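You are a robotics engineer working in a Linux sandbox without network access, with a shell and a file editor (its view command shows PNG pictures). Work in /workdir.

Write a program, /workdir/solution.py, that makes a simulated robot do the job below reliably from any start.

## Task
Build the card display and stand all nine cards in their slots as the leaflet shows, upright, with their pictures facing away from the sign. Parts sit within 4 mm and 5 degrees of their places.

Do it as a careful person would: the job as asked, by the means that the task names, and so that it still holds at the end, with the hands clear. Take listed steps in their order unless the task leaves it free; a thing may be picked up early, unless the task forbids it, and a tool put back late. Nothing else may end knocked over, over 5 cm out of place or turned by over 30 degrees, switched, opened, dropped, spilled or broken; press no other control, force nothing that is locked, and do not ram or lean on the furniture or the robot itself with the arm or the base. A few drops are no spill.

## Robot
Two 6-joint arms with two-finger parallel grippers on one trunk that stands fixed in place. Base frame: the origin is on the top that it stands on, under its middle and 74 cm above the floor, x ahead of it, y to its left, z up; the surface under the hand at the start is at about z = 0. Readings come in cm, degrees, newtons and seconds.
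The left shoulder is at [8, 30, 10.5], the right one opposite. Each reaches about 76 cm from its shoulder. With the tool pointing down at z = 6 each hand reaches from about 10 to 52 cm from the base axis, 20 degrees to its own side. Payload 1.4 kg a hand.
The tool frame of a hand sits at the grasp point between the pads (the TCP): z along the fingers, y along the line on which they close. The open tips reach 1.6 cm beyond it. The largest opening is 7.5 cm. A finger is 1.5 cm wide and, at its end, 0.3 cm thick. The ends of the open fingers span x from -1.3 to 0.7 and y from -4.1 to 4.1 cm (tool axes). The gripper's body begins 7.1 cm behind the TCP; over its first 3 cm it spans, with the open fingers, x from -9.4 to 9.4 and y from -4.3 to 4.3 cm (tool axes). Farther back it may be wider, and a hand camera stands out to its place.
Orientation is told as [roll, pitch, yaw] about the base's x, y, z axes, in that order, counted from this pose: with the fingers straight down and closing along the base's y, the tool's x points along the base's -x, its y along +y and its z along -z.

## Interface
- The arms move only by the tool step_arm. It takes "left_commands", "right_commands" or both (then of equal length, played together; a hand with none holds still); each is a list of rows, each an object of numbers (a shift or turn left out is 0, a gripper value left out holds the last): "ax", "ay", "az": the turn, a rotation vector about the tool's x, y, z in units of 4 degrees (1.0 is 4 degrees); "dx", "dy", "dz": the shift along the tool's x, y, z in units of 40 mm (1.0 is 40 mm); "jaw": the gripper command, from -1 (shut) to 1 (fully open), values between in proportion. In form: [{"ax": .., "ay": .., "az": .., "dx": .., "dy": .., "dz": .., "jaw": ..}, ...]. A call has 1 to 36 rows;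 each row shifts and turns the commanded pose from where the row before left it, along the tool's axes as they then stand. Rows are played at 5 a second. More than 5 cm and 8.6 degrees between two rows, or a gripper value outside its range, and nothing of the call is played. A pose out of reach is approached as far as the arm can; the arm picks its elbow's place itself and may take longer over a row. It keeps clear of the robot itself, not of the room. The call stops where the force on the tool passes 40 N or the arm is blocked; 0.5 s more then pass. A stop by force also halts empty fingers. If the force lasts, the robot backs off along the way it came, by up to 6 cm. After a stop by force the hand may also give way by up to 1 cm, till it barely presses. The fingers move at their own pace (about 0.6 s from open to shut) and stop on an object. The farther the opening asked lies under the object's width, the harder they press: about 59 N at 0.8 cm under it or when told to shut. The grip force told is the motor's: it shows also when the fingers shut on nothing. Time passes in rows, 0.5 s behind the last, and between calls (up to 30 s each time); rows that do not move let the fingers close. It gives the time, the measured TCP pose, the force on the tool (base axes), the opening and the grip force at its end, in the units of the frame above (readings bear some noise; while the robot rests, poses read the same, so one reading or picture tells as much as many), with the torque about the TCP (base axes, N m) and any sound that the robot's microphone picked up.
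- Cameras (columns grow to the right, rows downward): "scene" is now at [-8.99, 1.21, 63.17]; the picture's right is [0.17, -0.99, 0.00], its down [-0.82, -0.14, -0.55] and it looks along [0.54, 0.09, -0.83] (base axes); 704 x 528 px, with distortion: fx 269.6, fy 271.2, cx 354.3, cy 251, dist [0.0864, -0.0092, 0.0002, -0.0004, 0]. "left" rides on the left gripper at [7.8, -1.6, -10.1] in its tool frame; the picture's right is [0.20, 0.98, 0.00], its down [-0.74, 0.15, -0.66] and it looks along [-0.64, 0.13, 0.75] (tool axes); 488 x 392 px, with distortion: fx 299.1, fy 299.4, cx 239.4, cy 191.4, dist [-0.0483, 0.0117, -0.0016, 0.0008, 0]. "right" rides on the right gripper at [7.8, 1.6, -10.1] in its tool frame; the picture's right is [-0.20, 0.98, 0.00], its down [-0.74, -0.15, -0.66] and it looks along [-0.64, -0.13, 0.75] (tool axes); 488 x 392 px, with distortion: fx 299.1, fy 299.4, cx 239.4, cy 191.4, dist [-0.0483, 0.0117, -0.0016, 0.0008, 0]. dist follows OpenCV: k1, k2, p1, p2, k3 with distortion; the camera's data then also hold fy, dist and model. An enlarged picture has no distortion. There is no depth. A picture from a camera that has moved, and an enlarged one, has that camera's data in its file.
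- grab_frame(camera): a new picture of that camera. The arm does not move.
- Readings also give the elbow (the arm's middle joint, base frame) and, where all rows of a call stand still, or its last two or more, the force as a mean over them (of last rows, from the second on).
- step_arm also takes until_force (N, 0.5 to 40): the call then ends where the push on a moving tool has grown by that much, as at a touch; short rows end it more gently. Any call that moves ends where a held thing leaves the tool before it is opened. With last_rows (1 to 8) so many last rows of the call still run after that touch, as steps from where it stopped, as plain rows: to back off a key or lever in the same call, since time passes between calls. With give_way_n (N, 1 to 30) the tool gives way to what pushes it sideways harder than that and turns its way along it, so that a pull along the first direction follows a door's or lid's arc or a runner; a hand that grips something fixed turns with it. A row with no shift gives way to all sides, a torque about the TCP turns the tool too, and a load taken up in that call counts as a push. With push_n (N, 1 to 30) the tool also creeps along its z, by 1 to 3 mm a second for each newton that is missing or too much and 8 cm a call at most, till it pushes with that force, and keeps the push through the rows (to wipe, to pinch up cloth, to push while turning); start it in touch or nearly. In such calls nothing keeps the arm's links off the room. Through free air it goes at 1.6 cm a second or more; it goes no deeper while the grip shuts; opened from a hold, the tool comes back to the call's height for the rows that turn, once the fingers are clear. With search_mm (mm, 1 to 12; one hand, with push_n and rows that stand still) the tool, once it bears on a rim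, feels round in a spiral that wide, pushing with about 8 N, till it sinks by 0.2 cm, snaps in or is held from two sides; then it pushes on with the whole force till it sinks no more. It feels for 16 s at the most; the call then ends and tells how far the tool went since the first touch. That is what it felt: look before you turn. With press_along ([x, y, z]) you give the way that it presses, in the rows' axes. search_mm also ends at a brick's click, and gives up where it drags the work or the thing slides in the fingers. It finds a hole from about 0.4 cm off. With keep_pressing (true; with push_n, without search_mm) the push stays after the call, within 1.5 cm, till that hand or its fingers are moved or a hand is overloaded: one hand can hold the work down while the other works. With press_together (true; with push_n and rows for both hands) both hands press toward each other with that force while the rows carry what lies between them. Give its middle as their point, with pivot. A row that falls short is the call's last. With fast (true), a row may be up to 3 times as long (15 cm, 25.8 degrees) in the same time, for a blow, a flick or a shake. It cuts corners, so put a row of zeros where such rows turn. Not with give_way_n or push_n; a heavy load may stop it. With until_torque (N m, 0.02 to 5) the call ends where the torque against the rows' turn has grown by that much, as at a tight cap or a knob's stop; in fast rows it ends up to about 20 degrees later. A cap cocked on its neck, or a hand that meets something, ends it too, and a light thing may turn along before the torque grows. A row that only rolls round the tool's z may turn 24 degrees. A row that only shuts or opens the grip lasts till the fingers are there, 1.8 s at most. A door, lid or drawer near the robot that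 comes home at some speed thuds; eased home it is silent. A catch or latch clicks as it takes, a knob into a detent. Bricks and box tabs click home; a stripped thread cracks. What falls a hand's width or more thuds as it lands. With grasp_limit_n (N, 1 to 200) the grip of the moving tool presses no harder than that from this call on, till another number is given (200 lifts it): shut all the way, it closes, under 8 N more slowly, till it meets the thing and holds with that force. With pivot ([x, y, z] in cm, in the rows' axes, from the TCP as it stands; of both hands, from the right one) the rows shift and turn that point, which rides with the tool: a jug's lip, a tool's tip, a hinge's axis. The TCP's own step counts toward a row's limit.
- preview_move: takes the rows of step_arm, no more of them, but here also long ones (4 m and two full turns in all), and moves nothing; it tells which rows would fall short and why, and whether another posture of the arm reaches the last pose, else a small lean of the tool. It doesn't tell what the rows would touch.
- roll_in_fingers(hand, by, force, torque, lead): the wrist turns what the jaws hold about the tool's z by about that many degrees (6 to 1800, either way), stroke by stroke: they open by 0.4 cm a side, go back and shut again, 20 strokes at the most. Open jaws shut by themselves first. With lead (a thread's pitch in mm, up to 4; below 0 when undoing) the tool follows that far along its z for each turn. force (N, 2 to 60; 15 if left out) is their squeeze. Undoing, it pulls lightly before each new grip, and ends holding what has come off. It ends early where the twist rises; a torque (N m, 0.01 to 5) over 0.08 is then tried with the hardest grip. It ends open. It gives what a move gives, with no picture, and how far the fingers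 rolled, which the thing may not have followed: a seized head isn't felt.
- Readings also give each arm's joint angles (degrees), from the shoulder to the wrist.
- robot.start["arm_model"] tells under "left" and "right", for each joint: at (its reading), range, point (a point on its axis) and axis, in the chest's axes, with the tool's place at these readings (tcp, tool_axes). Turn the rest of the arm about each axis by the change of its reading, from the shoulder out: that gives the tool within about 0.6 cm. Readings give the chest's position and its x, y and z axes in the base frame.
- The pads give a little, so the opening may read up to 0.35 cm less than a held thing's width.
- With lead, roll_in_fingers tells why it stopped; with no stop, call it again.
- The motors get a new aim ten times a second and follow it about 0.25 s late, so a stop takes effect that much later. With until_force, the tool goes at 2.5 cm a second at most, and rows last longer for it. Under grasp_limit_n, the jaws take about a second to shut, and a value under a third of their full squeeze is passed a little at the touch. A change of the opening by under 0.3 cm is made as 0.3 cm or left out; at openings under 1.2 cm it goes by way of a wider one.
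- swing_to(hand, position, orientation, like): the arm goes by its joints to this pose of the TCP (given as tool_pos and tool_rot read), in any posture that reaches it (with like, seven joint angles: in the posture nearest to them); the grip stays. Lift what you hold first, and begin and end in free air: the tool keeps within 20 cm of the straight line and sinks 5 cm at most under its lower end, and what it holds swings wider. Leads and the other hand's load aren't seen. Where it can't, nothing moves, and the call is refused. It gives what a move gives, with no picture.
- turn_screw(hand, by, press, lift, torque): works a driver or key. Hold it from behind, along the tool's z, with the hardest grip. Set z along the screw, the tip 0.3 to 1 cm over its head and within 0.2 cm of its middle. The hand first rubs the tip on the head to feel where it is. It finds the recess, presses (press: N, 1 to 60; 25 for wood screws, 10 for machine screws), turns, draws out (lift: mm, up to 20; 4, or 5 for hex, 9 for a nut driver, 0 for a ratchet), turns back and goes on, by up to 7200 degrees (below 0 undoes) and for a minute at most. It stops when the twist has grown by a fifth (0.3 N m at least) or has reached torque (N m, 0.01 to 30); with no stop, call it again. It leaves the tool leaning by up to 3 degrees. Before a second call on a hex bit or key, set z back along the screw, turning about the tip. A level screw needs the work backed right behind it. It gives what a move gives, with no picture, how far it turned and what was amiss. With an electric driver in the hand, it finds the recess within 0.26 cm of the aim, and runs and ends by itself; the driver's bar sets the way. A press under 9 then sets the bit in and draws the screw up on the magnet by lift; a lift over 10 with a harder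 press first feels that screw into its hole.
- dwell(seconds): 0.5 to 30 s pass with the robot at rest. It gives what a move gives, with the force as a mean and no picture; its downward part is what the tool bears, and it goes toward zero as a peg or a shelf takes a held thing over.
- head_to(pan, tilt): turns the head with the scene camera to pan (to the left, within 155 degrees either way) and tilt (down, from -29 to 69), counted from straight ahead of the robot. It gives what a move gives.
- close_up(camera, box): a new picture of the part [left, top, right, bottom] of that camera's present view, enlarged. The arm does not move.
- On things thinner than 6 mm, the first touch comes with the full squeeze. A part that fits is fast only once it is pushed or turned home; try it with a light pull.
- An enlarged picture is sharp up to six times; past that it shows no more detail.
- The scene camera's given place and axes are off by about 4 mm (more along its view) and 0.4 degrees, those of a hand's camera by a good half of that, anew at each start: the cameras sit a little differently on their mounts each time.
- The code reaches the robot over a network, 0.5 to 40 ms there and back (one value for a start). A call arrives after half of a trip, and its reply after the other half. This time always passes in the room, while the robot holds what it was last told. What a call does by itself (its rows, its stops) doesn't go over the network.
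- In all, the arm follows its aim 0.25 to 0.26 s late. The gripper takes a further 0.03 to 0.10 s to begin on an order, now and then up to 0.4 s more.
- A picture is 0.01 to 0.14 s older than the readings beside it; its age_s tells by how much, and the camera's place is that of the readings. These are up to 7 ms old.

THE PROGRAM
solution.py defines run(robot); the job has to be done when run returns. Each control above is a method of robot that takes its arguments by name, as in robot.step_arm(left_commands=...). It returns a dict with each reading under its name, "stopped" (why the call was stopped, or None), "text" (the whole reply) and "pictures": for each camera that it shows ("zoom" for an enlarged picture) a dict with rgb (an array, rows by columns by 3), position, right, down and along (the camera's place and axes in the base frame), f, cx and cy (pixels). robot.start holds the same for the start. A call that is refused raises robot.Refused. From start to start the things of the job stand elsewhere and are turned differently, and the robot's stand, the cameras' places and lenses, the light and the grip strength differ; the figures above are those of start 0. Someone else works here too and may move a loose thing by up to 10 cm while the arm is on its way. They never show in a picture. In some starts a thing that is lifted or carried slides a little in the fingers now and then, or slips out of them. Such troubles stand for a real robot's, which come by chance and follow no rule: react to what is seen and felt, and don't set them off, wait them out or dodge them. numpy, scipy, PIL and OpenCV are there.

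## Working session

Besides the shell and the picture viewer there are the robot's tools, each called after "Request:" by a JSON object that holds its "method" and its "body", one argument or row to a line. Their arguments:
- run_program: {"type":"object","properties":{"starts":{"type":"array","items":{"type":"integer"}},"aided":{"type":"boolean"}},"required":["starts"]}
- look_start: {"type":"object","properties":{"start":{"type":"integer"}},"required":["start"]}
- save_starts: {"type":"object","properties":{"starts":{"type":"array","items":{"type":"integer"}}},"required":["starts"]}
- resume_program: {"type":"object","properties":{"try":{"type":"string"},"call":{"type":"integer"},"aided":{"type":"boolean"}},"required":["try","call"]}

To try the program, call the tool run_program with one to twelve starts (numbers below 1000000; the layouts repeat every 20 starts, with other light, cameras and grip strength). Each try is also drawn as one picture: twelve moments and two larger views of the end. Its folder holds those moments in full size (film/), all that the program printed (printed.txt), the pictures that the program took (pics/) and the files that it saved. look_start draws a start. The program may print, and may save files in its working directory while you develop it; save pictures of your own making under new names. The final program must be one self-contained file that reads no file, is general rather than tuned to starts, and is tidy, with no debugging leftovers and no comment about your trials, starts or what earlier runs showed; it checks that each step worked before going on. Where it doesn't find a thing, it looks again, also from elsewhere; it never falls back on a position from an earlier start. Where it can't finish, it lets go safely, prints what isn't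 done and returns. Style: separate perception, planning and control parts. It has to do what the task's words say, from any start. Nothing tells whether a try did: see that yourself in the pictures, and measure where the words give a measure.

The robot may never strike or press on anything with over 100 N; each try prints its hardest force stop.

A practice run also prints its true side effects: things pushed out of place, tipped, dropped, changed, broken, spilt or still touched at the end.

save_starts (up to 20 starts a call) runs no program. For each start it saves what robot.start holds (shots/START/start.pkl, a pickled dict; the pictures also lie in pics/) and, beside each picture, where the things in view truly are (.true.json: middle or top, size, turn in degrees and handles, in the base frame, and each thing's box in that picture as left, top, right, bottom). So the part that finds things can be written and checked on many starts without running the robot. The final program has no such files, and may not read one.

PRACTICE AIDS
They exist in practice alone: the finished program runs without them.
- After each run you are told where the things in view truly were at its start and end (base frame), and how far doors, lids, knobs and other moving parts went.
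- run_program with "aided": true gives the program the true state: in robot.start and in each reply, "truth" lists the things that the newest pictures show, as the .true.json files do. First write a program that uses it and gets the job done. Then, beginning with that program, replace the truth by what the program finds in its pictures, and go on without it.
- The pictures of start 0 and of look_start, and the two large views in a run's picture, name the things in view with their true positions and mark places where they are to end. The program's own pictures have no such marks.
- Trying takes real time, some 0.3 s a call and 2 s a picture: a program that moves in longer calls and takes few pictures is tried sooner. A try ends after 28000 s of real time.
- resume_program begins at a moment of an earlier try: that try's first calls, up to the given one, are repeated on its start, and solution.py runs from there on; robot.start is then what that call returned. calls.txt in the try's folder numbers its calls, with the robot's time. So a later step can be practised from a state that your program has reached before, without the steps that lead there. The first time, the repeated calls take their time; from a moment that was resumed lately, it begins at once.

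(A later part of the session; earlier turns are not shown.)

```bash
cd /workdir; cat src/50_planning.py
```

```text
# ======================================================================================
# Planning
# ======================================================================================

LEVERS = np.array([1.0, 1.0, 0.8, 0.5, 0.4, 0.3])     # about how many cm a degree of each joint sweeps
TRUNK = balls((0, 0, 0), (-4, 0, 60), 16, 5.5)
WIDE_GAP, NARROW_GAP, LEAST_GAP, LEAST_SLACK = 2.8, 1.3, 0.05, 1.5

# Gaps to the leaflet, and what they count as. It is known less exactly than the rest, so more room is
# kept where there is some; where there is none, the room that the arms' models allow in excess is given up.
LEAFLET_GAPS = (-20.0, -0.5, 0.1, 0.9, 2.0, 3.5, 200.0), (-19.0, 0.03, 0.25, 0.55, 1.3, 2.8, 199.0)


class Room:
    """All that one arm has to keep clear of."""

    def __init__(self, world, arm, ignore=(), other_arm=True):
        self.arm = arm
        things = [thing for thing in world.things() if thing not in ignore and arm.tool not in thing.lineage()]
        self.poses, self.halves = world.boxes(things)
        self.of_leaflet = np.repeat([t.name == "leaflet" for t in things], [len(t.shape.boxes) for t in things]) > 0
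        feet = [balls(each.chain.foot * (1, 1, 0.3), each.chain.foot, 2, 6.0) for each in world.arms.values()]
        self.rounds = np.vstack([TRUNK] + feet)
        for each in world.arms.values():
            if each is not arm and other_arm:
                self.add_arm(each, each.joints, each.opening)

    def add_arm(self, arm, joints, opening):
        centres, radii = arm.balls(joints, opening)
        count = sum(map(len, arm.links))
        keep = (np.arange(len(radii)) < count) | (np.arange(len(radii)) % 2 == 0)
        rows = np.concatenate([centres, np.broadcast_to(radii[:, None] + 1.2, centres.shape[:-1] + (1,))], -1)
        self.rounds = np.vstack([self.rounds, rows[..., keep, :].reshape(-1, 4)])

    def distances(self, centres, radii, rounds=True):
        """How far each ball is from the nearest thing, or from the table top."""
        points = centres.reshape(-1, 3).astype(np.float32)
        result, to_leaflet = points[:, 2].copy(), np.zeros(len(points), np.float32)
        to_box = inverse(self.poses).astype(np.float32)
        turns, shifts = to_box[:, :3, :3].transpose(2, 1, 0).reshape(3, -1), to_box[:, :3, 3].T.ravel()
        halves, middles = self.halves.T.ravel().astype(np.float32), self.rounds[:, :3].T.astype(np.float32)
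        for first in range(0, len(points), 2000):
            some, nearest = points[first:first + 2000], result[first:first + 2000]
            beyond = np.maximum(np.abs(some @ turns + shifts) - halves, 0).reshape(len(some), 3, -1)
            squares = np.einsum("nik,nik->nk", beyond, beyond)
            to_leaflet[first:first + 2000] = np.sqrt(squares[:, self.of_leaflet].min(1, initial=1e4))
            squares[:, self.of_leaflet] = 1e4
            np.minimum(nearest, np.sqrt(squares.min(1, initial=1e4)), out=nearest)
            if rounds:
                squares = (some * some).sum(1)[:, None] - 2 * some @ middles + (middles * middles).sum(0)
                np.minimum(nearest, (np.sqrt(np.abs(squares)) - self.rounds[:, 3].astype(np.float32)).min(1), out=nearest)
        gaps, leaflet_gaps = (each.reshape(centres.shape[:-1]) - radii for each in (result, to_leaflet))
        return np.minimum(gaps, np.interp(leaflet_gaps, *LEAFLET_GAPS))

    def gaps(self, joints, opening, load=None):
        """The arm's least distance from everything in each posture, with the part that it carries."""
        if not len(joints):
            return np.zeros(0)
        centres, radii = self.arm.balls(joints, opening)
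        upper = len(self.arm.links[0])
        hand = sum(map(len, self.arm.links[:3]))
        radii = radii + np.where(np.arange(len(radii)) < hand, 0.6, 0.0)
        if load is not None:
            centres = np.concatenate([centres, transform(self.arm.true_tool(joints), load)], -2)
            radii = np.r_[radii, np.full(len(load), 0.15)]
        folded = np.linalg.norm(centres[:, hand:, None] - centres[:, None, :upper], axis=-1).min(-1)
        return np.minimum.reduce([self.distances(centres[:, upper:], radii[upper:]).min(-1),
                                  self.distances(centres[:, :upper], radii[:upper], rounds=False).min(-1),
                                  (folded - radii[hand:] - radii[0]).min(-1)])


def close_to_home(arm, postures):
    """Walls are not modelled, so the hand goes no farther out than the work itself makes it."""
    tools = arm.true_tool(postures)
    return np.linalg.norm(tools[..., :2, 3] - arm.chain.foot[:2], axis=-1) < 56


def joint_line(a, b, step):
    return line(a, b, 2 + int(np.linalg.norm((b - a) * LEVERS) / step))


class Router:
    """Finds a way through the room from one posture to another."""

    def __init__(self, room, opening, gap, random):
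        self.room, self.opening, self.gap, self.random, self.load = room, opening, gap, random, room.arm.load()

    def reach(self, a, b):
        """The last free posture on the line from a to b. The gap asked for narrows towards the way's ends."""
        postures = joint_line(a, b, 1.2)
        from_ends = np.linalg.norm((postures[:, None] - self.ends) * LEVERS, axis=-1)
        wanted = np.minimum(np.interp(from_ends, (10, 16), (0.75, self.gap)), self.end_gaps - 0.1 + 0.12 * from_ends).min(1)
        for first in range(1, len(postures), 12):
            some = slice(first, first + 12)
            fine = ((self.room.gaps(postures[some], self.opening, self.load) > wanted[some])
                    & (self.room.arm.slack(postures[some]) > self.least_slack))
            if not fine.all():
                return postures[max(first + fine.argmin() - 2, 0)]
        return b

    def free(self, a, b):
        return self.reach(a, b) is b

    def route(self, start, goal, tries):
        self.set_ends(start, goal)
        if self.free(start, goal):
            return [start, goal]
        out, back = self.escape(start), self.escape(goal)
        way = self.connect(out[-1], back[-1], tries)
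        return way and out[:-1] + way + back[-2::-1]

    def set_ends(self, start, goal):
        self.ends = np.array([start, goal])
        self.end_gaps = self.room.gaps(self.ends, self.opening, self.load)
        self.least_slack = min(self.room.arm.slack(self.ends).min() - 1, 0.0)

    def escape(self, posture):
        """Moves out of a tight place, each to where there is the most room: short ones, or long ones in the pads' plane."""
        way, arm, random = [posture], self.room.arm, self.random
        shares = np.arange(1, 13)[:, None, None] / 12
        for _ in range(6):
            gap = self.room.gaps(way[-1][None], self.opening, self.load)[0]
            if gap > self.gap:
                break
            steps = unit(random.standard_normal((80, 6))) / LEVERS * random.uniform(1, 4, (80, 1))
            slides = pose(shares * random.normal(0, 7, (200, 3)) * (1, 0, 1), shares * random.normal(0, 0.2, (200, 1)) * Y)
            moves = np.concatenate([way[-1] + shares * steps, arm.solve(arm.true_tool(way[-1]) @ slides)], 1)
            moves = moves[:, (arm.slack(moves).min(0) > min(arm.slack(way[-1]) - 0.5, 1.0))
                          & (np.abs(moves[-1] - way[-1]).max(1) < 50)]
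            for index in (11, 5, 2, 8, 0, 1, 3, 4, 6, 7, 9, 10):
                least = gap + 0.03 if index == 11 else min(gap - 0.05, 0.75)
                moves = moves[:, self.room.gaps(moves[index], self.opening, self.load) > least]
            if moves.size:
                lengths = np.linalg.norm((moves[-1] - way[-1]) * LEVERS, axis=1)
                best = np.argmax(np.minimum(self.room.gaps(moves[-1], self.opening, self.load), self.gap + 1.2) - 0.02 * lengths)
                way += list(moves[3::4, best] if lengths[best] > 4 else moves[-1:, best])
        return way

    def connect(self, start, goal, tries):
        self.set_ends(start, goal)
        if self.free(start, goal):
            return [start, goal]
        trees, arm = [[(start, None)], [(goal, None)]], self.room.arm
        for attempt in range(tries):
            grown, other = trees[attempt % 2], trees[1 - attempt % 2]
            middle = grown[self.random.integers(len(grown))][0] if attempt % 4 < 2 else (start + goal) / 2
            scatter = self.random.uniform(5, 20 + attempt / 15) * self.random.standard_normal(6) / np.sqrt(LEVERS)
            aim = np.clip(middle + scatter - np.abs(scatter[1]) * np.eye(6)[1], TRUE_LOW + 5, TRUE_HIGH - 5)
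            if arm.slack(aim) > 0 and close_to_home(arm, aim):
                reached = self.grow(grown, aim)
                if reached is not None and self.grow(other, reached) is reached:
                    halves = [self.branch(tree) for tree in trees]
                    return self.shortened(halves[0][::-1] + halves[1][1:])
        return None

    def grow(self, tree, aim):
        nearest = np.linalg.norm((np.array([posture for posture, _ in tree]) - aim) * LEVERS, axis=1).argmin()
        reached = self.reach(tree[nearest][0], aim)
        if reached is not aim and np.linalg.norm((reached - tree[nearest][0]) * LEVERS) < 2:
            return None
        tree.append((reached, nearest))
        return reached

    @staticmethod
    def branch(tree):
        postures, index = [], len(tree) - 1
        while index is not None:
            posture, index = tree[index]
            postures.append(posture)
        return postures

    def shortened(self, way):
        for _ in range(3):
            index = 1
            while index < len(way) - 1:
                before, corner, after = way[index - 1:index + 2]
                if self.free(before, after):
                    del way[index]
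                    continue
                pulled = corner + self.random.uniform(0.2, 0.6, 6) * ((before + after) / 2 - corner)
                if self.free(before, pulled) and self.free(pulled, after):
                    way[index] = pulled
                index += 1
        return way


FINGER_ROOM = 2.0          # how much wider than a part the fingers open
PAD_POINTS = np.array([(x, 0, z) for x in (-0.5, 0.4) for z in (1.3, 0.7, 0.0, -0.7)])
MOUTH_GAP = 0.45           # how far over its mouth a part is aimed before it goes in
TILTS = np.array([0, -7, 7, -14, 14]) * DEG       # a part that lies loose rolls into line with the pads


def finger_opening(width):
    return min(width + FINGER_ROOM, OPEN)


def box_distances(points, poses, halves):
    """How far each point is from the nearest of these boxes."""
    local = np.einsum("kij,...j->...ki", inverse(poses)[:, :3, :3], points) + inverse(poses)[:, :3, 3]
    return np.linalg.norm(np.maximum(np.abs(local) - halves, 0), axis=-1).min(-1)


class Grips:
    """Ways for one arm to hold a part: tool poses in the part's frame, widths, and how good each is."""

    def __init__(self, poses, widths, merits):
        self.poses, self.widths, self.merits = poses, widths, merits

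    @classmethod
    def of(cls, arm, shape, poses, widths, least_overlap):
        """Those whose pads lie well on the part while the gripper's body keeps off it."""
        body = arm.links[-1]
        gaps = (box_distances(transform(poses, body[:, :3]), shape.boxes, shape.halves) - body[:, 3]).min(1)
        overlap = (box_distances(transform(poses, PAD_POINTS), shape.boxes, shape.halves) < 0.02).mean(1)
        twist = shape.weight * np.linalg.norm(np.cross(poses[:, :3, 3] - shape.middle, poses[:, :3, 1]), axis=1) / 100
        return cls(poses, widths, -0.6 * (1 - overlap) - (twist / 0.14) ** 2)[(gaps > 0.7) & (overlap > least_overlap)]

    def __len__(self):
        return len(self.poses)

    def __add__(self, other):
        return Grips(np.r_[self.poses, other.poses], np.r_[self.widths, other.widths], np.r_[self.merits, other.merits])

    def __getitem__(self, index):
        return Grips(self.poses[index], self.widths[index], self.merits[index])


class Station:
    """Each grip's worth where a part is taken or left, with the tool's pose and its way off with open fingers."""

    def __init__(self, room, shape, where, depth, grips):
        arm, count = room.arm, len(grips)
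        tilts = TILTS if depth == 0 else TILTS[:1]
        rolled = pose(shape.middle, np.outer(tilts, shape.long_axis)) @ pose(-shape.middle)
        turns = (rolled[:, None] @ shape.turns).reshape(-1, 4, 4)
        tools = (where @ turns[:, None] @ grips.poses).reshape(-1, 4, 4)
        widths, rise = np.tile(grips.widths, len(turns)), (depth + MOUTH_GAP) * Z
        slack = np.minimum(*(arm.slack(arm.solve(each)) for each in (tools, shifted(tools, rise))))
        ranks = np.argsort(np.argsort(-np.minimum(slack, 30).reshape(-1, count), 0), 0).ravel()
        gaps, exits = np.full(len(tools), -9.0), np.zeros((len(tools), 3))
        for width in np.unique(widths):
            chosen = np.flatnonzero((slack > LEAST_SLACK) & (ranks < 12) & (widths == width))
            gaps[chosen], exits[chosen] = self.clearances(room, tools[chosen], width, rise)
        merits = np.where(gaps > LEAST_GAP, -0.4 / np.maximum(gaps, 0.1) - 3.0 / np.clip(slack, 1, 15), -np.inf)
        merits -= np.repeat((tilts / TILTS.max()) ** 2, len(shape.turns) * count)
        best = merits.reshape(-1, count).argmax(0) * count + np.arange(count)
        self.merits, self.tools, self.exits = merits[best], tools[best], exits[best]

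    @staticmethod
    def clearances(room, tools, width, rise):
        arm, opening = room.arm, finger_opening(width)
        gaps, exits = room.gaps(arm.solve(tools), opening), np.zeros((len(tools), 3))
        for share in (0.0, 0.5, 1.0):
            free = gaps > LEAST_GAP
            gaps[free] = np.minimum(gaps[free], room.gaps(arm.solve(shifted(tools[free], share * rise)), width))
        back, best = -tools[:, :3, 2], np.full(len(tools), -9.0)
        for way in (back, unit(back + Z), unit(back * (1, 1, 0.1)), unit(back * (1, 1, 0) + 3 * Z)):
            postures = [arm.solve(shifted(tools, length * way)) for length in (2, 4)]
            open_to_try = np.flatnonzero((gaps > LEAST_GAP) & (best < 0.8) & (arm.slack(postures[1]) > LEAST_SLACK))
            rating = np.minimum(*(room.gaps(each[open_to_try], opening) for each in postures))
            better = rating > best[open_to_try] + 0.1
            exits[open_to_try[better]], best[open_to_try[better]] = way[open_to_try[better]], rating[better]
        return np.minimum(gaps, best + 0.1), exits


def straight_way(room, tool, direction, least, most, opening, load=None):
    """Postures along a straight line: this far at least, and on while there is room."""
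    lengths = np.linspace(0, most, 2 + int(most / 0.5))
    postures = room.arm.solve(shifted(tool, np.outer(lengths, direction)))
    slack = room.arm.slack(postures)
    gaps = room.gaps(postures, opening, load)
    fine = (slack > 0.5) & ((lengths <= least + 0.01) | (gaps > np.minimum(np.maximum.accumulate(gaps), 1.0) - 0.05))
    return postures[:max(1, int(np.cumprod(fine).sum()))]
< truncated lines 276-289 >
...       np.minimum(self.field, np.sqrt(x + y + z) - radius, out=self.field)

    def gaps(self, poses, other, other_poses):
        """The gap between the grippers for each pair of tool poses."""
        result = np.zeros((len(poses), len(other_poses)))
        points = transform(other_poses, other.balls[:, :3]).astype(np.float32)
        for row, to_tool in zip(result, inverse(poses).astype(np.float32)):
            cells = np.rint((points @ to_tool[:3, :3].T + (to_tool[:3, 3] - self.LOW)) / self.CELL).astype(int)
            cells = np.clip(cells, 0, np.array(self.field.shape) - 1)
            row[:] = (self.field[cells[..., 0], cells[..., 1], cells[..., 2]] - other.balls[:, 3]).min(1)
        return result


MEETING_LOW, MEETING_HIGH = np.array([18.0, -22, 16]), np.array([48.0, 22, 46])
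HANDOVER_COST, FAILURE_COST, MOST_GRIPS = 1.3, 1.6, 130


class Leg:
    """One arm's share in moving a part: its grip, and the part's pose when it takes over from the other arm."""

    def __init__(self, arm, grip, width):
        self.arm, self.grip, self.width, self.meeting = arm, grip, width, None

    @classmethod
    def of(cls, arm):
        """The leg on which an arm now is."""
        return cls(arm, inverse(arm.held().local), arm.held().width)

    def grips(self):
        return Grips(self.grip[None], np.array([self.width]), np.zeros(1))


class TransferPlanner:
    """Chooses the grips, and the handovers between them, that get a part from where it is to where it belongs."""

    def __init__(self, world, random):
        self.world, self.random = world, random
        self.arms = list(world.arms.values())
        self.spaces, self.grips = {}, {}
        self.failures = []      # legs in which something went wrong, each with its part

    def space(self, arm, width):
        if (arm, width) not in self.spaces:
            self.spaces[arm, width] = GripperSpace(arm, finger_opening(width))
        return self.spaces[arm, width]

    def all_grips(self, arm, shape, rescue=False):
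        if (arm, shape, rescue) not in self.grips:
            chosen = shape.rescues == rescue
            self.grips[arm, shape, rescue] = Grips.of(arm, shape, shape.grips[chosen], shape.widths[chosen], 0.2 if rescue else 0.3)
        return self.grips[arm, shape, rescue]

    def rated(self, arm, part, where, depth, grips):
        room = Room(self.world, arm, [part], other_arm=False)
        merits = Station(room, part.shape, where, depth, grips).merits if len(grips) else 0.0
        for failed, leg in self.failures:
            if failed is part and leg.arm is arm:
                shifts, turns = size_of(inverse(leg.grip) @ grips.poses)
                merits = merits - FAILURE_COST * np.exp(-(shifts / 2.5) ** 2 - (turns / (20 * DEG)) ** 2)
        return Grips(grips.poses, grips.widths, grips.merits + merits)

    def best_leg(self, part, wheres, depth, choice=lambda grips: grips):
        """The best grip of either arm on a part that stays in its place, and has room at each of these poses."""
        options = []
        for arm in self.arms:
            grips = choice(self.all_grips(arm, part.shape))
            for where in wheres:
                grips = self.rated(arm, part, where, depth, grips[np.isfinite(grips.merits)])
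            options += [(merit, Leg(arm, *grip)) for merit, *grip in zip(grips.merits, grips.poses, grips.widths)]
        merit, leg = max(options, key=lambda option: option[0], default=(-np.inf, None))
        return leg if np.isfinite(merit) else None

    def some(self, grips):
        """The better grips, with chance in the choice so that they differ."""
        order = np.argsort(-grips.merits - self.random.uniform(0, 1, len(grips)))[:MOST_GRIPS]
        return grips[order[np.isfinite(grips.merits[order])]]

    def plan(self, part, where, depth):
        """The legs of the best way found, with its merit."""
        shape, options, starts, ends = part.shape, [], {}, {}
        for arm in self.arms:
            grips = self.all_grips(arm, shape)
            ends[arm] = self.rated(arm, part, where, depth, grips)
            if part.parent not in self.world.tools():
                starts[arm] = self.rated(arm, part, part.pose(), part.depth, grips)
                direct = Grips(grips.poses, grips.widths, starts[arm].merits + ends[arm].merits - grips.merits)
                if part.pose()[2, 2] < 0.7 and shape.rescues.any():
                    starts[arm] += self.rated(arm, part, part.pose(), part.depth, self.all_grips(arm, shape, rescue=True))
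            elif part.parent is arm.tool:
                starts[arm] = Leg.of(arm).grips()
                direct = self.rated(arm, part, where, depth, starts[arm])
            else:
                continue
            best = direct.merits.argmax()
            options.append((direct.merits[best], [Leg(arm, direct.poses[best], direct.widths[best])]))
        merit, legs = max(options, key=lambda option: option[0])
        stages = {arm: [self.some(grips)] for arm, grips in starts.items() if np.isfinite(grips.merits).any()}
        for count in (1, 2, 3):
            for first, before in stages.items():
                arms = [self.arms[(self.arms.index(first) + k) % 2] for k in range(count + 1)]
                if count > 1:
                    before.append(self.some(self.between(arms[-2], shape, before[-1], arms[-3])))
                bound = before[0].merits.max() + ends[arms[-1]].merits.max(initial=-np.inf) - count * HANDOVER_COST
                if bound > merit:
                    found = self.chain(part, arms, before + [self.some(ends[arms[-1]])], merit)
                    merit, legs = found or (merit, legs)
        return merit, legs if np.isfinite(merit) else None

    def between(self, arm, shape, before, giver):
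        """Grips that may serve on the way, rated by the room that they leave to the giver's."""
        grips = self.all_grips(arm, shape)
        grips = grips[self.random.permutation(len(grips))[:3 * MOST_GRIPS]]
        fits = self.pairings(giver, before[:20], arm, grips)
        return Grips(grips.poses, grips.widths, np.where(np.isfinite(fits).any(0), grips.merits, -np.inf))

    def pairings(self, giver, given, taker, taken):
        """The merit of each handover from one of these grips to one of those."""
        gaps = np.zeros((len(given), len(taken)))
        for width, other_width in itertools.product(np.unique(given.widths), np.unique(taken.widths)):
            rows, columns = np.flatnonzero(given.widths == width), np.flatnonzero(taken.widths == other_width)
            gaps[np.ix_(rows, columns)] = self.space(giver, width).gaps(
                given.poses[rows], self.space(taker, other_width), taken.poses[columns])
        return np.where(gaps > 0.8, -0.5 / np.clip(gaps, 0.8, 3.0) - HANDOVER_COST, -np.inf)

    def chain(self, part, arms, stages, floor):
        """The best run of grips, one from each stage, for whose handovers the arms can meet."""
        if not all(map(len, stages)):
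            return None
        tables = [self.pairings(arms[k], stages[k], arms[k + 1], stages[k + 1]) for k in range(len(arms) - 1)]
        for _ in range(12):
            totals, choices = stages[0].merits, []
            for table, stage in zip(tables, stages[1:]):
                choices.append((totals[:, None] + table).argmax(0))
                totals = (totals[:, None] + table).max(0) + stage.merits
            if totals.max() <= floor:
                return None
            picks = [totals.argmax()]
            for choice in choices[::-1]:
                picks.insert(0, choice[picks[0]])
            legs = [Leg(arm, stage.poses[k], stage.widths[k]) for arm, stage, k in zip(arms, stages, picks)]
            for k, (giver, taker) in enumerate(zip(legs, legs[1:])):
                taker.meeting = self.meeting(part, giver, taker)
                if taker.meeting is None:
                    alike = [np.abs(stage.poses[:, :3, :3] - leg.grip[:3, :3]).max((1, 2)) < 0.3
                             for stage, leg in ((stages[k], giver), (stages[k + 1], taker))]
                    tables[k][np.ix_(*alike)] = -np.inf
                    break
            else:
                return totals.max(), legs
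        return None

    def meeting(self, part, giver, taker, tries=25000):
        """A pose of the part in the air at which both arms reach their grips with room to spare."""
        poses = pose(self.random.uniform(MEETING_LOW, MEETING_HIGH, (tries, 3)),
                     Rotation.random(tries, self.random).as_rotvec()) @ pose(-part.shape.middle)
        merits = np.zeros(tries)
        for back, leg in itertools.product((0, 5), (giver, taker)):
            slack = leg.arm.slack(leg.arm.solve(poses @ leg.grip @ pose(-back * Z)))
            poses, merits = poses[slack > 5], (merits - 1 / np.clip(slack, 1, 20))[slack > 5]
        merits -= 0.003 * poses[:, 2, 3]
        for where in poses[np.argsort(-merits)[:60]]:
            if all(self.has_room(part, where, *legs) for legs in ((giver, taker), (taker, giver))):
                return where
        return None

    def has_room(self, part, where, leg, other_leg):
        arm, other = leg.arm, other_leg.arm
        room, opening = Room(self.world, arm, [part], other_arm=False), finger_opening(leg.width)
        postures = arm.solve(where @ leg.grip @ pose(np.outer((0, -5), Z)))
        if room.gaps(postures, opening, transform(inverse(leg.grip), part.shape.skin)).min() < 2.5:
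            return False
        (centres, radii), (others, other_radii) = (arm.balls(postures, opening),
                                                   other.balls(other.solve(where @ other_leg.grip), opening))
        links = sum(map(len, arm.links[:3]))
        gaps = np.linalg.norm(centres[:, :links, None] - others, axis=-1) - radii[:links, None] - other_radii
        return gaps.min() > 2.5 and box_distances(transform(inverse(where), centres[0, :links]), part.shape.boxes,
                                                  part.shape.halves).min() > 6.5


def aim_for(place, base):
    """Where a part has to go: its place, moved along with the parts that it sits on."""
    nominal = base.pose() @ place.local
    wanted = transform(nominal, place.ends)
    actual = np.array([point if support is None else
                       transform(support.part.pose() @ inverse(base.pose() @ support.local), point[None])[0]
                       for point, support in zip(wanted, place.supports)])
    turn = np.cross(unit(wanted[1] - wanted[0]), unit(actual[1] - actual[0]))
    return pose(actual.mean(0), turn) @ pose(-wanted.mean(0)) @ nominal


def push_stroke(card, seat):
    """Between which two poses beside its seat a hand works that pushes a leaning card upright."""
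    top = transform(inverse(seat) @ card.pose(), CARD_HEIGHT * Z[None])[0, 1]
    return seat @ pose(0.7 * top * Y), seat @ pose(-0.2 * np.sign(top) * Y)


def pushing(grips):
    """Those of a card's grips that serve to push it, best at the middle of its top. They may lean away from the sign."""
    grips, top = grips[grips.poses[:, 2, 3] > 7], pose(CARD_HEIGHT * Z)
    merits = grips.merits + 0.4 * (grips.poses[:, 2, 3] - CARD_HEIGHT) - 0.25 * np.abs(grips.poses[:, 0, 3])
    upright, leaning, steep = (Grips(top @ pose(turn=lean * DEG * X) @ inverse(top) @ grips.poses, grips.widths, merits - lean / 11)
                               for lean in (0, 6, 12))
    return upright + leaning + steep


def next_aim(misses, capture):
    """Where a part most likely goes in, given where it did not and how far off it may be."""
    grid = np.stack(np.meshgrid(*[np.linspace(-3, 3, 31)] * 2, indexing="ij"), -1)
    chance = (1 + np.sum(grid ** 2, -1) / 1.5) ** -3.0
    for miss in misses:
        chance *= 1 - 0.8 * np.exp(-np.sum((grid - miss / capture) ** 4, -1))
    return grid.reshape(-1, 2)[ndimage.gaussian_filter(chance, 3.0).argmax()] * capture


def resting_posture(room, random, tries=20000):
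    """A free posture in which the held part is just over the bare table, and lies as flat as it can."""
    arm, part = room.arm, room.arm.held()
    tools = pose(random.uniform(MEETING_LOW, MEETING_HIGH, (tries, 3)) * (1, 2, 0), Rotation.random(tries, random).as_rotvec())
    tools = tools[tools[:, 2, 2] < -0.3]
    tools = shifted(tools, np.outer(0.7 - transform(tools, arm.load())[..., 2].min(1), Z))
    postures = arm.solve(tools[np.argsort((tools @ part.local @ pose(part.shape.middle))[:, 2, 3])])
    postures = postures[arm.slack(postures) > 8]
    return next(iter(postures[room.gaps(postures, finger_opening(part.width), arm.load()) > 0.5]), None)


def viewpoints(room, target, distances, random, count, ceiling=0.0):
    """Free postures from which the arm's camera has the target in the open part of its picture."""
    arm, tries = room.arm, 30000
    rise, around = np.arcsin(random.uniform(0.2, 1, tries)), random.uniform(0, 2 * np.pi, tries)
    back = np.c_[np.cos(rise) * np.cos(around), np.cos(rise) * np.sin(around), np.sin(rise)]
    right = unit(np.cross(back, random.standard_normal((tries, 3))))
    cameras = from_axes(right, np.cross(right, back), -back, target + back * random.uniform(*distances, (tries, 1)))
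    cameras = cameras @ pose(turn=np.c_[random.uniform(-24, -10, tries), random.uniform(-12, 12, tries),
                                        np.zeros(tries)] * DEG)
    postures = arm.solve(cameras @ inverse(arm.camera.local))
    postures = postures[arm.slack(postures) > 6]
    postures = postures[close_to_home(arm, postures)]
    centres, radii = arm.balls(postures, arm.opening)
    upper = len(arm.links[0])
    lowest = (centres[:, upper:, 2] - radii[upper:]).min(1)
    postures = postures[(lowest > ceiling) & ((postures[:, 1] < 15) | (ceiling == 0))][:4 * count]
    return postures[room.gaps(postures, arm.opening) > 2.0][:count]


def gain_of_view(world, arm, posture, things, matter, points=None):
    """How much surer a picture of these points from this posture would make us of what matters (rows of unknowns)."""
    now, moved = arm.read, np.abs(posture - arm.joints).max() > 0.1
    arm.read = arm.reading(posture)
    samples = Samples(world, Sight(arm, points), things, 9.0)
    rates = samples.rates(world) if len(samples.rows) > 8 else np.zeros((0, len(world.covariance)))
    arm.read = now
    if not len(rates):
        return 0.0
    rates = np.linalg.qr(rates * np.sqrt(samples.trust() / 2)[:, None], mode="r")
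    covariance = world.covariance.copy()
    if moved:
        covariance[arm.tool.unknowns], covariance[:, arm.tool.unknowns] = 0, 0
        covariance[arm.tool.unknowns, arm.tool.unknowns] = np.diag(JOINT_PLAY ** 2)
    cross = matter @ covariance @ rates.T
    before = np.eye(len(matter)) + matter @ covariance @ matter.T
    after = before - cross @ np.linalg.solve(np.eye(len(rates)) + rates @ covariance @ rates.T, cross.T)
    return 0.5 * (np.linalg.slogdet(before)[1] - np.linalg.slogdet(after)[1])
```

```bash
cd /workdir; sed -n 274,292p src/50_planning.py; cat src/55_sliding.py
```

```text
    fine = (slack > 0.5) & ((lengths <= least + 0.01) | (gaps > np.minimum(np.maximum.accumulate(gaps), 1.0) - 0.05))
    return postures[:max(1, int(np.cumprod(fine).sum()))]


class GripperSpace:
    """How far each point near a gripper is from it, so that two grips on one part are quickly compared."""
    LOW, HIGH, CELL = np.array([-18.0, -10, -30]), np.array([16.0, 10, 8]), 0.5

    def __init__(self, arm, opening):
        wrist = balls((-4.4, 0, -20), (-4.4, 0, -24), 2, 6.0)
        self.balls = np.vstack([arm.links[-1], finger_balls(opening), wrist])
        axes = [np.arange(low, high, self.CELL, dtype=np.float32) for low, high in zip(self.LOW, self.HIGH)]
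        self.field = np.full([len(axis) for axis in axes], 9, np.float32)
        for *centre, radius in self.balls.astype(np.float32):
            x, y, z = np.ix_(*((axis - at) ** 2 for axis, at in zip(axes, centre)))
            np.minimum(self.field, np.sqrt(x + y + z) - radius, out=self.field)

    def gaps(self, poses, other, other_poses):
        """The gap between the grippers for each pair of tool poses."""


WORK_DISTANCE, WORK_BEARING, WORK_TURN = 37.5, 21 * DEG, 30 * DEG     # where the right arm reaches every place
WALL_X, WALL_WIDTH, WALL_OPENING, WALL_DEPTH = 13.24, 1.52, 2.05, 1.1    # the base's wall outside a slot


def flat_poses(rows, height=0.0):
    """Poses from rows of x, y and yaw."""
    cosine, sine = np.cos(rows[..., 2:]), np.sin(rows[..., 2:])
    return from_axes(cosine * X + sine * Y, cosine * Y - sine * X, Z, rows * (1, 1, 0) + height * Z)


def flat_row(p):
    return np.r_[p[:2, 3], yaw_of(p)]


def footprint_gaps(poses, shape, things):
    """How far a shape at each of these poses is from the things, seen from above; below zero where they overlap."""
    half, gaps = np.ptp(shape.skin, axis=0)[:2] / 2, np.full(poses.shape[:-2], 50.0)
    for thing in things:
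        frame = flat_poses(flat_row(thing.pose()))
        outline = transform(inverse(frame) @ thing.pose(), thing.shape.skin)
        other = np.ptp(outline, axis=0)[:2] / 2
        relative = inverse(frame @ pose((outline.min(0) + outline.max(0)) / 2)) @ poses
        turn, shift = relative[..., :2, :2], relative[..., :2, 3]
        apart = np.maximum(np.abs(shift) - other - np.abs(turn) @ half,
                           np.abs(np.einsum("...ij,...i->...j", turn, shift)) - half - other @ np.abs(turn))
        gaps = np.minimum(gaps, apart.max(-1))
    return gaps


def awkwardness(rows, arm):
    """How far these places of the base are from the one that suits the arm best."""
    x, y = np.moveaxis(rows[..., :2] - arm.chain.foot[:2], -1, 0)
    bearing = np.arctan2(y, x)
    turn = (rows[..., 2] - bearing - WORK_TURN + np.pi) % (2 * np.pi) - np.pi
    return ((np.hypot(x, y) - WORK_DISTANCE) / 2) ** 2 + ((bearing - WORK_BEARING) / 0.12) ** 2 + (turn / 0.12) ** 2


def base_way(world, base, arm, random):
    """Poses through which to slide the base to where the arm can build on it, and how much better that place is."""
    start = flat_row(base.pose())
    others = [root for root in world.roots() if root is not base]
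    share = np.linspace(0, 1, 41)[:, None]
    blend = np.array([1, 4, 6, 4, 1]) * share ** np.arange(5) * (1 - share) ** np.arange(4, -1, -1)

    def place_costs(rows, gaps):
        return awkwardness(rows, arm) + 2 * np.maximum(1.0 - gaps, 0) ** 2

    def costs(controls):
        ways = blend @ controls
        gaps = footprint_gaps(flat_poses(ways), base.shape, others)
        steps = np.linalg.norm(np.diff(ways, axis=1) * (1, 1, 14), axis=-1)
        return (place_costs(ways[:, -1], gaps[:, -1]) + 0.05 * np.sqrt(len(share) * (steps ** 2).sum(1))
                + 0.15 * (np.maximum(1.0 - gaps[:, 1:], 0) ** 2 * steps).sum(1))

    goal = arm.chain.foot[:2] + WORK_DISTANCE * np.array([np.cos(WORK_BEARING), np.sin(WORK_BEARING)])
    turn = (WORK_BEARING + WORK_TURN - start[2]) % (2 * np.pi)
    options = []
    for way_round in (turn, turn - 2 * np.pi):
        mean, scatter = line(start, np.r_[goal, start[2] + way_round], 5), np.outer((0, 1, 1, 1, 0.5), (5, 5, 0.25))
        for _ in range(25):
            tries = mean + scatter * random.standard_normal((300, 5, 3))
            best = tries[np.argsort(costs(tries))[:25]]
            mean, scatter = best.mean(0), 0.5 * (scatter + best.std(0))
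        options.append(mean)
    way = blend @ options[np.argmin(costs(np.array(options)))]
    before, after = place_costs(way[[0, -1]], footprint_gaps(flat_poses(way[[0, -1]]), base.shape, others))
    return flat_poses(way), before - after


def wall_stroke(world, base, way):
    """The arm and the pinch on a wall of the base that go farthest along the way, and how far they go."""
    grips = np.array([pose((side * WALL_X, y, BASE_TOP - WALL_DEPTH), lean * DEG * X) @ pose(turn=yaw * DEG * Z)
                      @ from_axes(-X, Y, -Z, FINGER_TIP * Z)
                      for side in (-1, 1) for y in (-6, -2, 2) for lean in (-12, 0, 12) for yaw in (-90, 90)])
    options = []
    for arm in world.arms.values():
        room = Room(world, arm, world.family(base), other_arm=False)
        postures = arm.solve(way[:, None] @ grips)
        slack = np.minimum(arm.slack(postures), arm.slack(arm.solve(shifted(way[:, None] @ grips, 3 * Z))))
        fine = np.cumprod(slack > 6, 0).astype(bool)
        fine[fine] = room.gaps(postures[fine], WALL_OPENING) > 0.3
        fine = np.cumprod(fine, 0).astype(bool)
        merits = fine.sum(0) + 0.2 * np.where(fine, slack, 25).min(0).clip(0, 25) * fine[0] + 4 * grips[:, 2, 2] ** 2
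        options.append((merits.max(), fine.sum(0)[merits.argmax()], arm, grips[merits.argmax()]))
    _, count, arm, grip = max(options, key=lambda option: option[0])
    return arm, grip, way[:count]


def fingertip_poses(arm, point, random, tries=40000):
    """Tool poses within reach, leaning every way, whose shut fingers just touch a level surface at this point."""
    tools = (pose(point, np.c_[random.uniform(-1.1, 1.1, (tries, 2)), np.zeros(tries)])
             @ pose(turn=np.outer(random.uniform(-np.pi, np.pi, tries), Z)) @ from_axes(-X, Y, -Z, FINGER_TIP * Z))
    tools = tools[arm.slack(arm.solve(tools)) > 5][:2500]
    corners = transform(tools, np.array([(x, y, FINGER_TIP) for x in (-0.7, 0.7) for y in (-0.3, 0.3)]))
    return shifted(tools, point - corners[np.arange(len(tools)), corners[..., 2].argmin(1)])


RAKE_POINT, RAKE_PIVOT = 11.5, 6.0       # a shelf that is pulled near one end turns about a point towards the other
RAKE_DEPTH = 0.6


def rake_stroke(world, arm, part, random):
    """Tool poses in which the shut fingers, set down behind a shelf, swing its near end closer; and the shelf's poses."""
    now = part.pose()
    middle = flat_poses(flat_row(now @ pose(part.shape.middle)), transform(now, part.shape.skin)[:, 2].min())
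    end, face = np.sign(transform(inverse(middle), arm.chain.foot[None])[0, :2])
    _, far_side, top = np.abs(transform(inverse(middle) @ now, part.shape.skin)).max(0)
    pivot, tip = transform(middle, np.array([(-end * RAKE_PIVOT, 0, 0), (end * RAKE_POINT, -face * far_side, top - RAKE_DEPTH)]))
    swings, towards = pose(pivot, np.outer(np.arange(0, 31, 1.0) * DEG * end * face, Z)) @ pose(-pivot), face * middle[:3, 1]
    loose = [thing for thing in world.things() if thing.shape.weight and thing is not part]
    free = footprint_gaps(shifted(swings @ middle, 1.4 * towards), part.shape, loose) > 1.6
    swings = swings[:int(np.cumprod(free).sum())]
    if len(swings) < 7:
        return None, None
    tools, fingers = fingertip_poses(arm, tip, random), finger_balls(0.0)
    behind = np.zeros(len(tools))
    for _ in range(14):
        points = transform(shifted(tools, -np.outer(behind, towards)), fingers[:, :3])
        behind += 0.15 * ((box_distances(points, *world.boxes([part])) - fingers[:, 3]).min(1) < 0.25)
    tools, room = shifted(tools, -np.outer(behind, towards)), Room(world, arm, [part], other_arm=False)
    shifts = np.vstack([np.zeros(3), transform(swings, tip[None])[:, 0] - tip + 0.7 * towards])
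    slack, gaps = np.full(len(tools), 15.0), np.where(behind < 2.0, 0.6, 0.0)
    for shift in np.vstack([shifts[::6], shifts[-1], shifts[[0, -1]] + 3 * Z]):
        postures = arm.solve(shifted(tools, shift))
        slack = np.minimum(slack, arm.slack(postures))
        fine = (slack > 1.5) & (gaps > 0.15)
        gaps[fine] = np.minimum(gaps[fine], room.gaps(postures[fine], 0.0))
    fine = (slack > 1.5) & (gaps > 0.15)
    if not fine.any():
        return None, None
    merits = -1.5 * behind[fine] - 0.3 / gaps[fine] - 3 / slack[fine]
    say('rake',fine.sum(),'gap %.2f slack %.1f behind %.2f'%tuple(v[fine][merits.argmax()] for v in (gaps,slack,behind)),'swing',len(swings),tools[fine][merits.argmax()][:3,2]@middle[:3,:3])  # dbg
    return shifted(tools[fine][merits.argmax()], shifts), swings @ now


LEAFLET_TOUCH, LEAFLET_PIVOT = np.array([18.0, 2.6, 4.5]), np.array([-20.0, 8.0, 0.0])
LEAFLET_PUSH = 4.5       # one end goes this far, so that the leaflet's middle stays well within 5 cm of its place


def leaflet_stroke(world, arm, leaflet, random):
    """Tool poses in which the shut fingers push the leaflet's near end back a little; and the leaflet's pose then."""
    now = leaflet.pose()
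    end = np.sign(transform(inverse(now), arm.chain.foot[None])[0, 0])
    tip, pivot = transform(now, np.array([LEAFLET_TOUCH, LEAFLET_PIVOT]) * (end, 1, 1))
    tools, room = fingertip_poses(arm, tip, random), Room(world, arm, [leaflet], other_arm=False)
    shifts, ratings = np.outer(np.arange(-2.0, LEAFLET_PUSH + 0.1, 0.5), now[:3, 1]), []
    for shift, pushed in ((shifts[0] + 4 * Z, 0), (shifts[0], 0), (0 * Z, 0), (shifts[-1], shifts[-1])):
        postures = arm.solve(shifted(tools, shift))
        centres, radii = arm.balls(postures, 0.0)
        to_leaflet = box_distances(centres - pushed, *world.boxes([leaflet])) - radii
        to_leaflet[np.linalg.norm(centres - tip - shift, axis=-1) < 4] = np.inf
        ratings += [to_leaflet.min(1), room.gaps(postures, 0.0), arm.slack(postures) / 6]
    merits = np.nan_to_num(np.min(ratings, 0), nan=-1.0)
    say('leaflet stroke',(merits>0.5).sum(),np.array(ratings)[:,merits.argmax()].round(1),tools[merits.argmax()][:3,2]@now[:3,:3])  # dbg
    if merits.max(initial=0) < 0.5:
        return None, None
    swing = pose(pivot, end * LEAFLET_PUSH / np.linalg.norm(tip - pivot) * Z) @ pose(-pivot)
    return shifted(tools[merits.argmax()], shifts), swing @ now
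```

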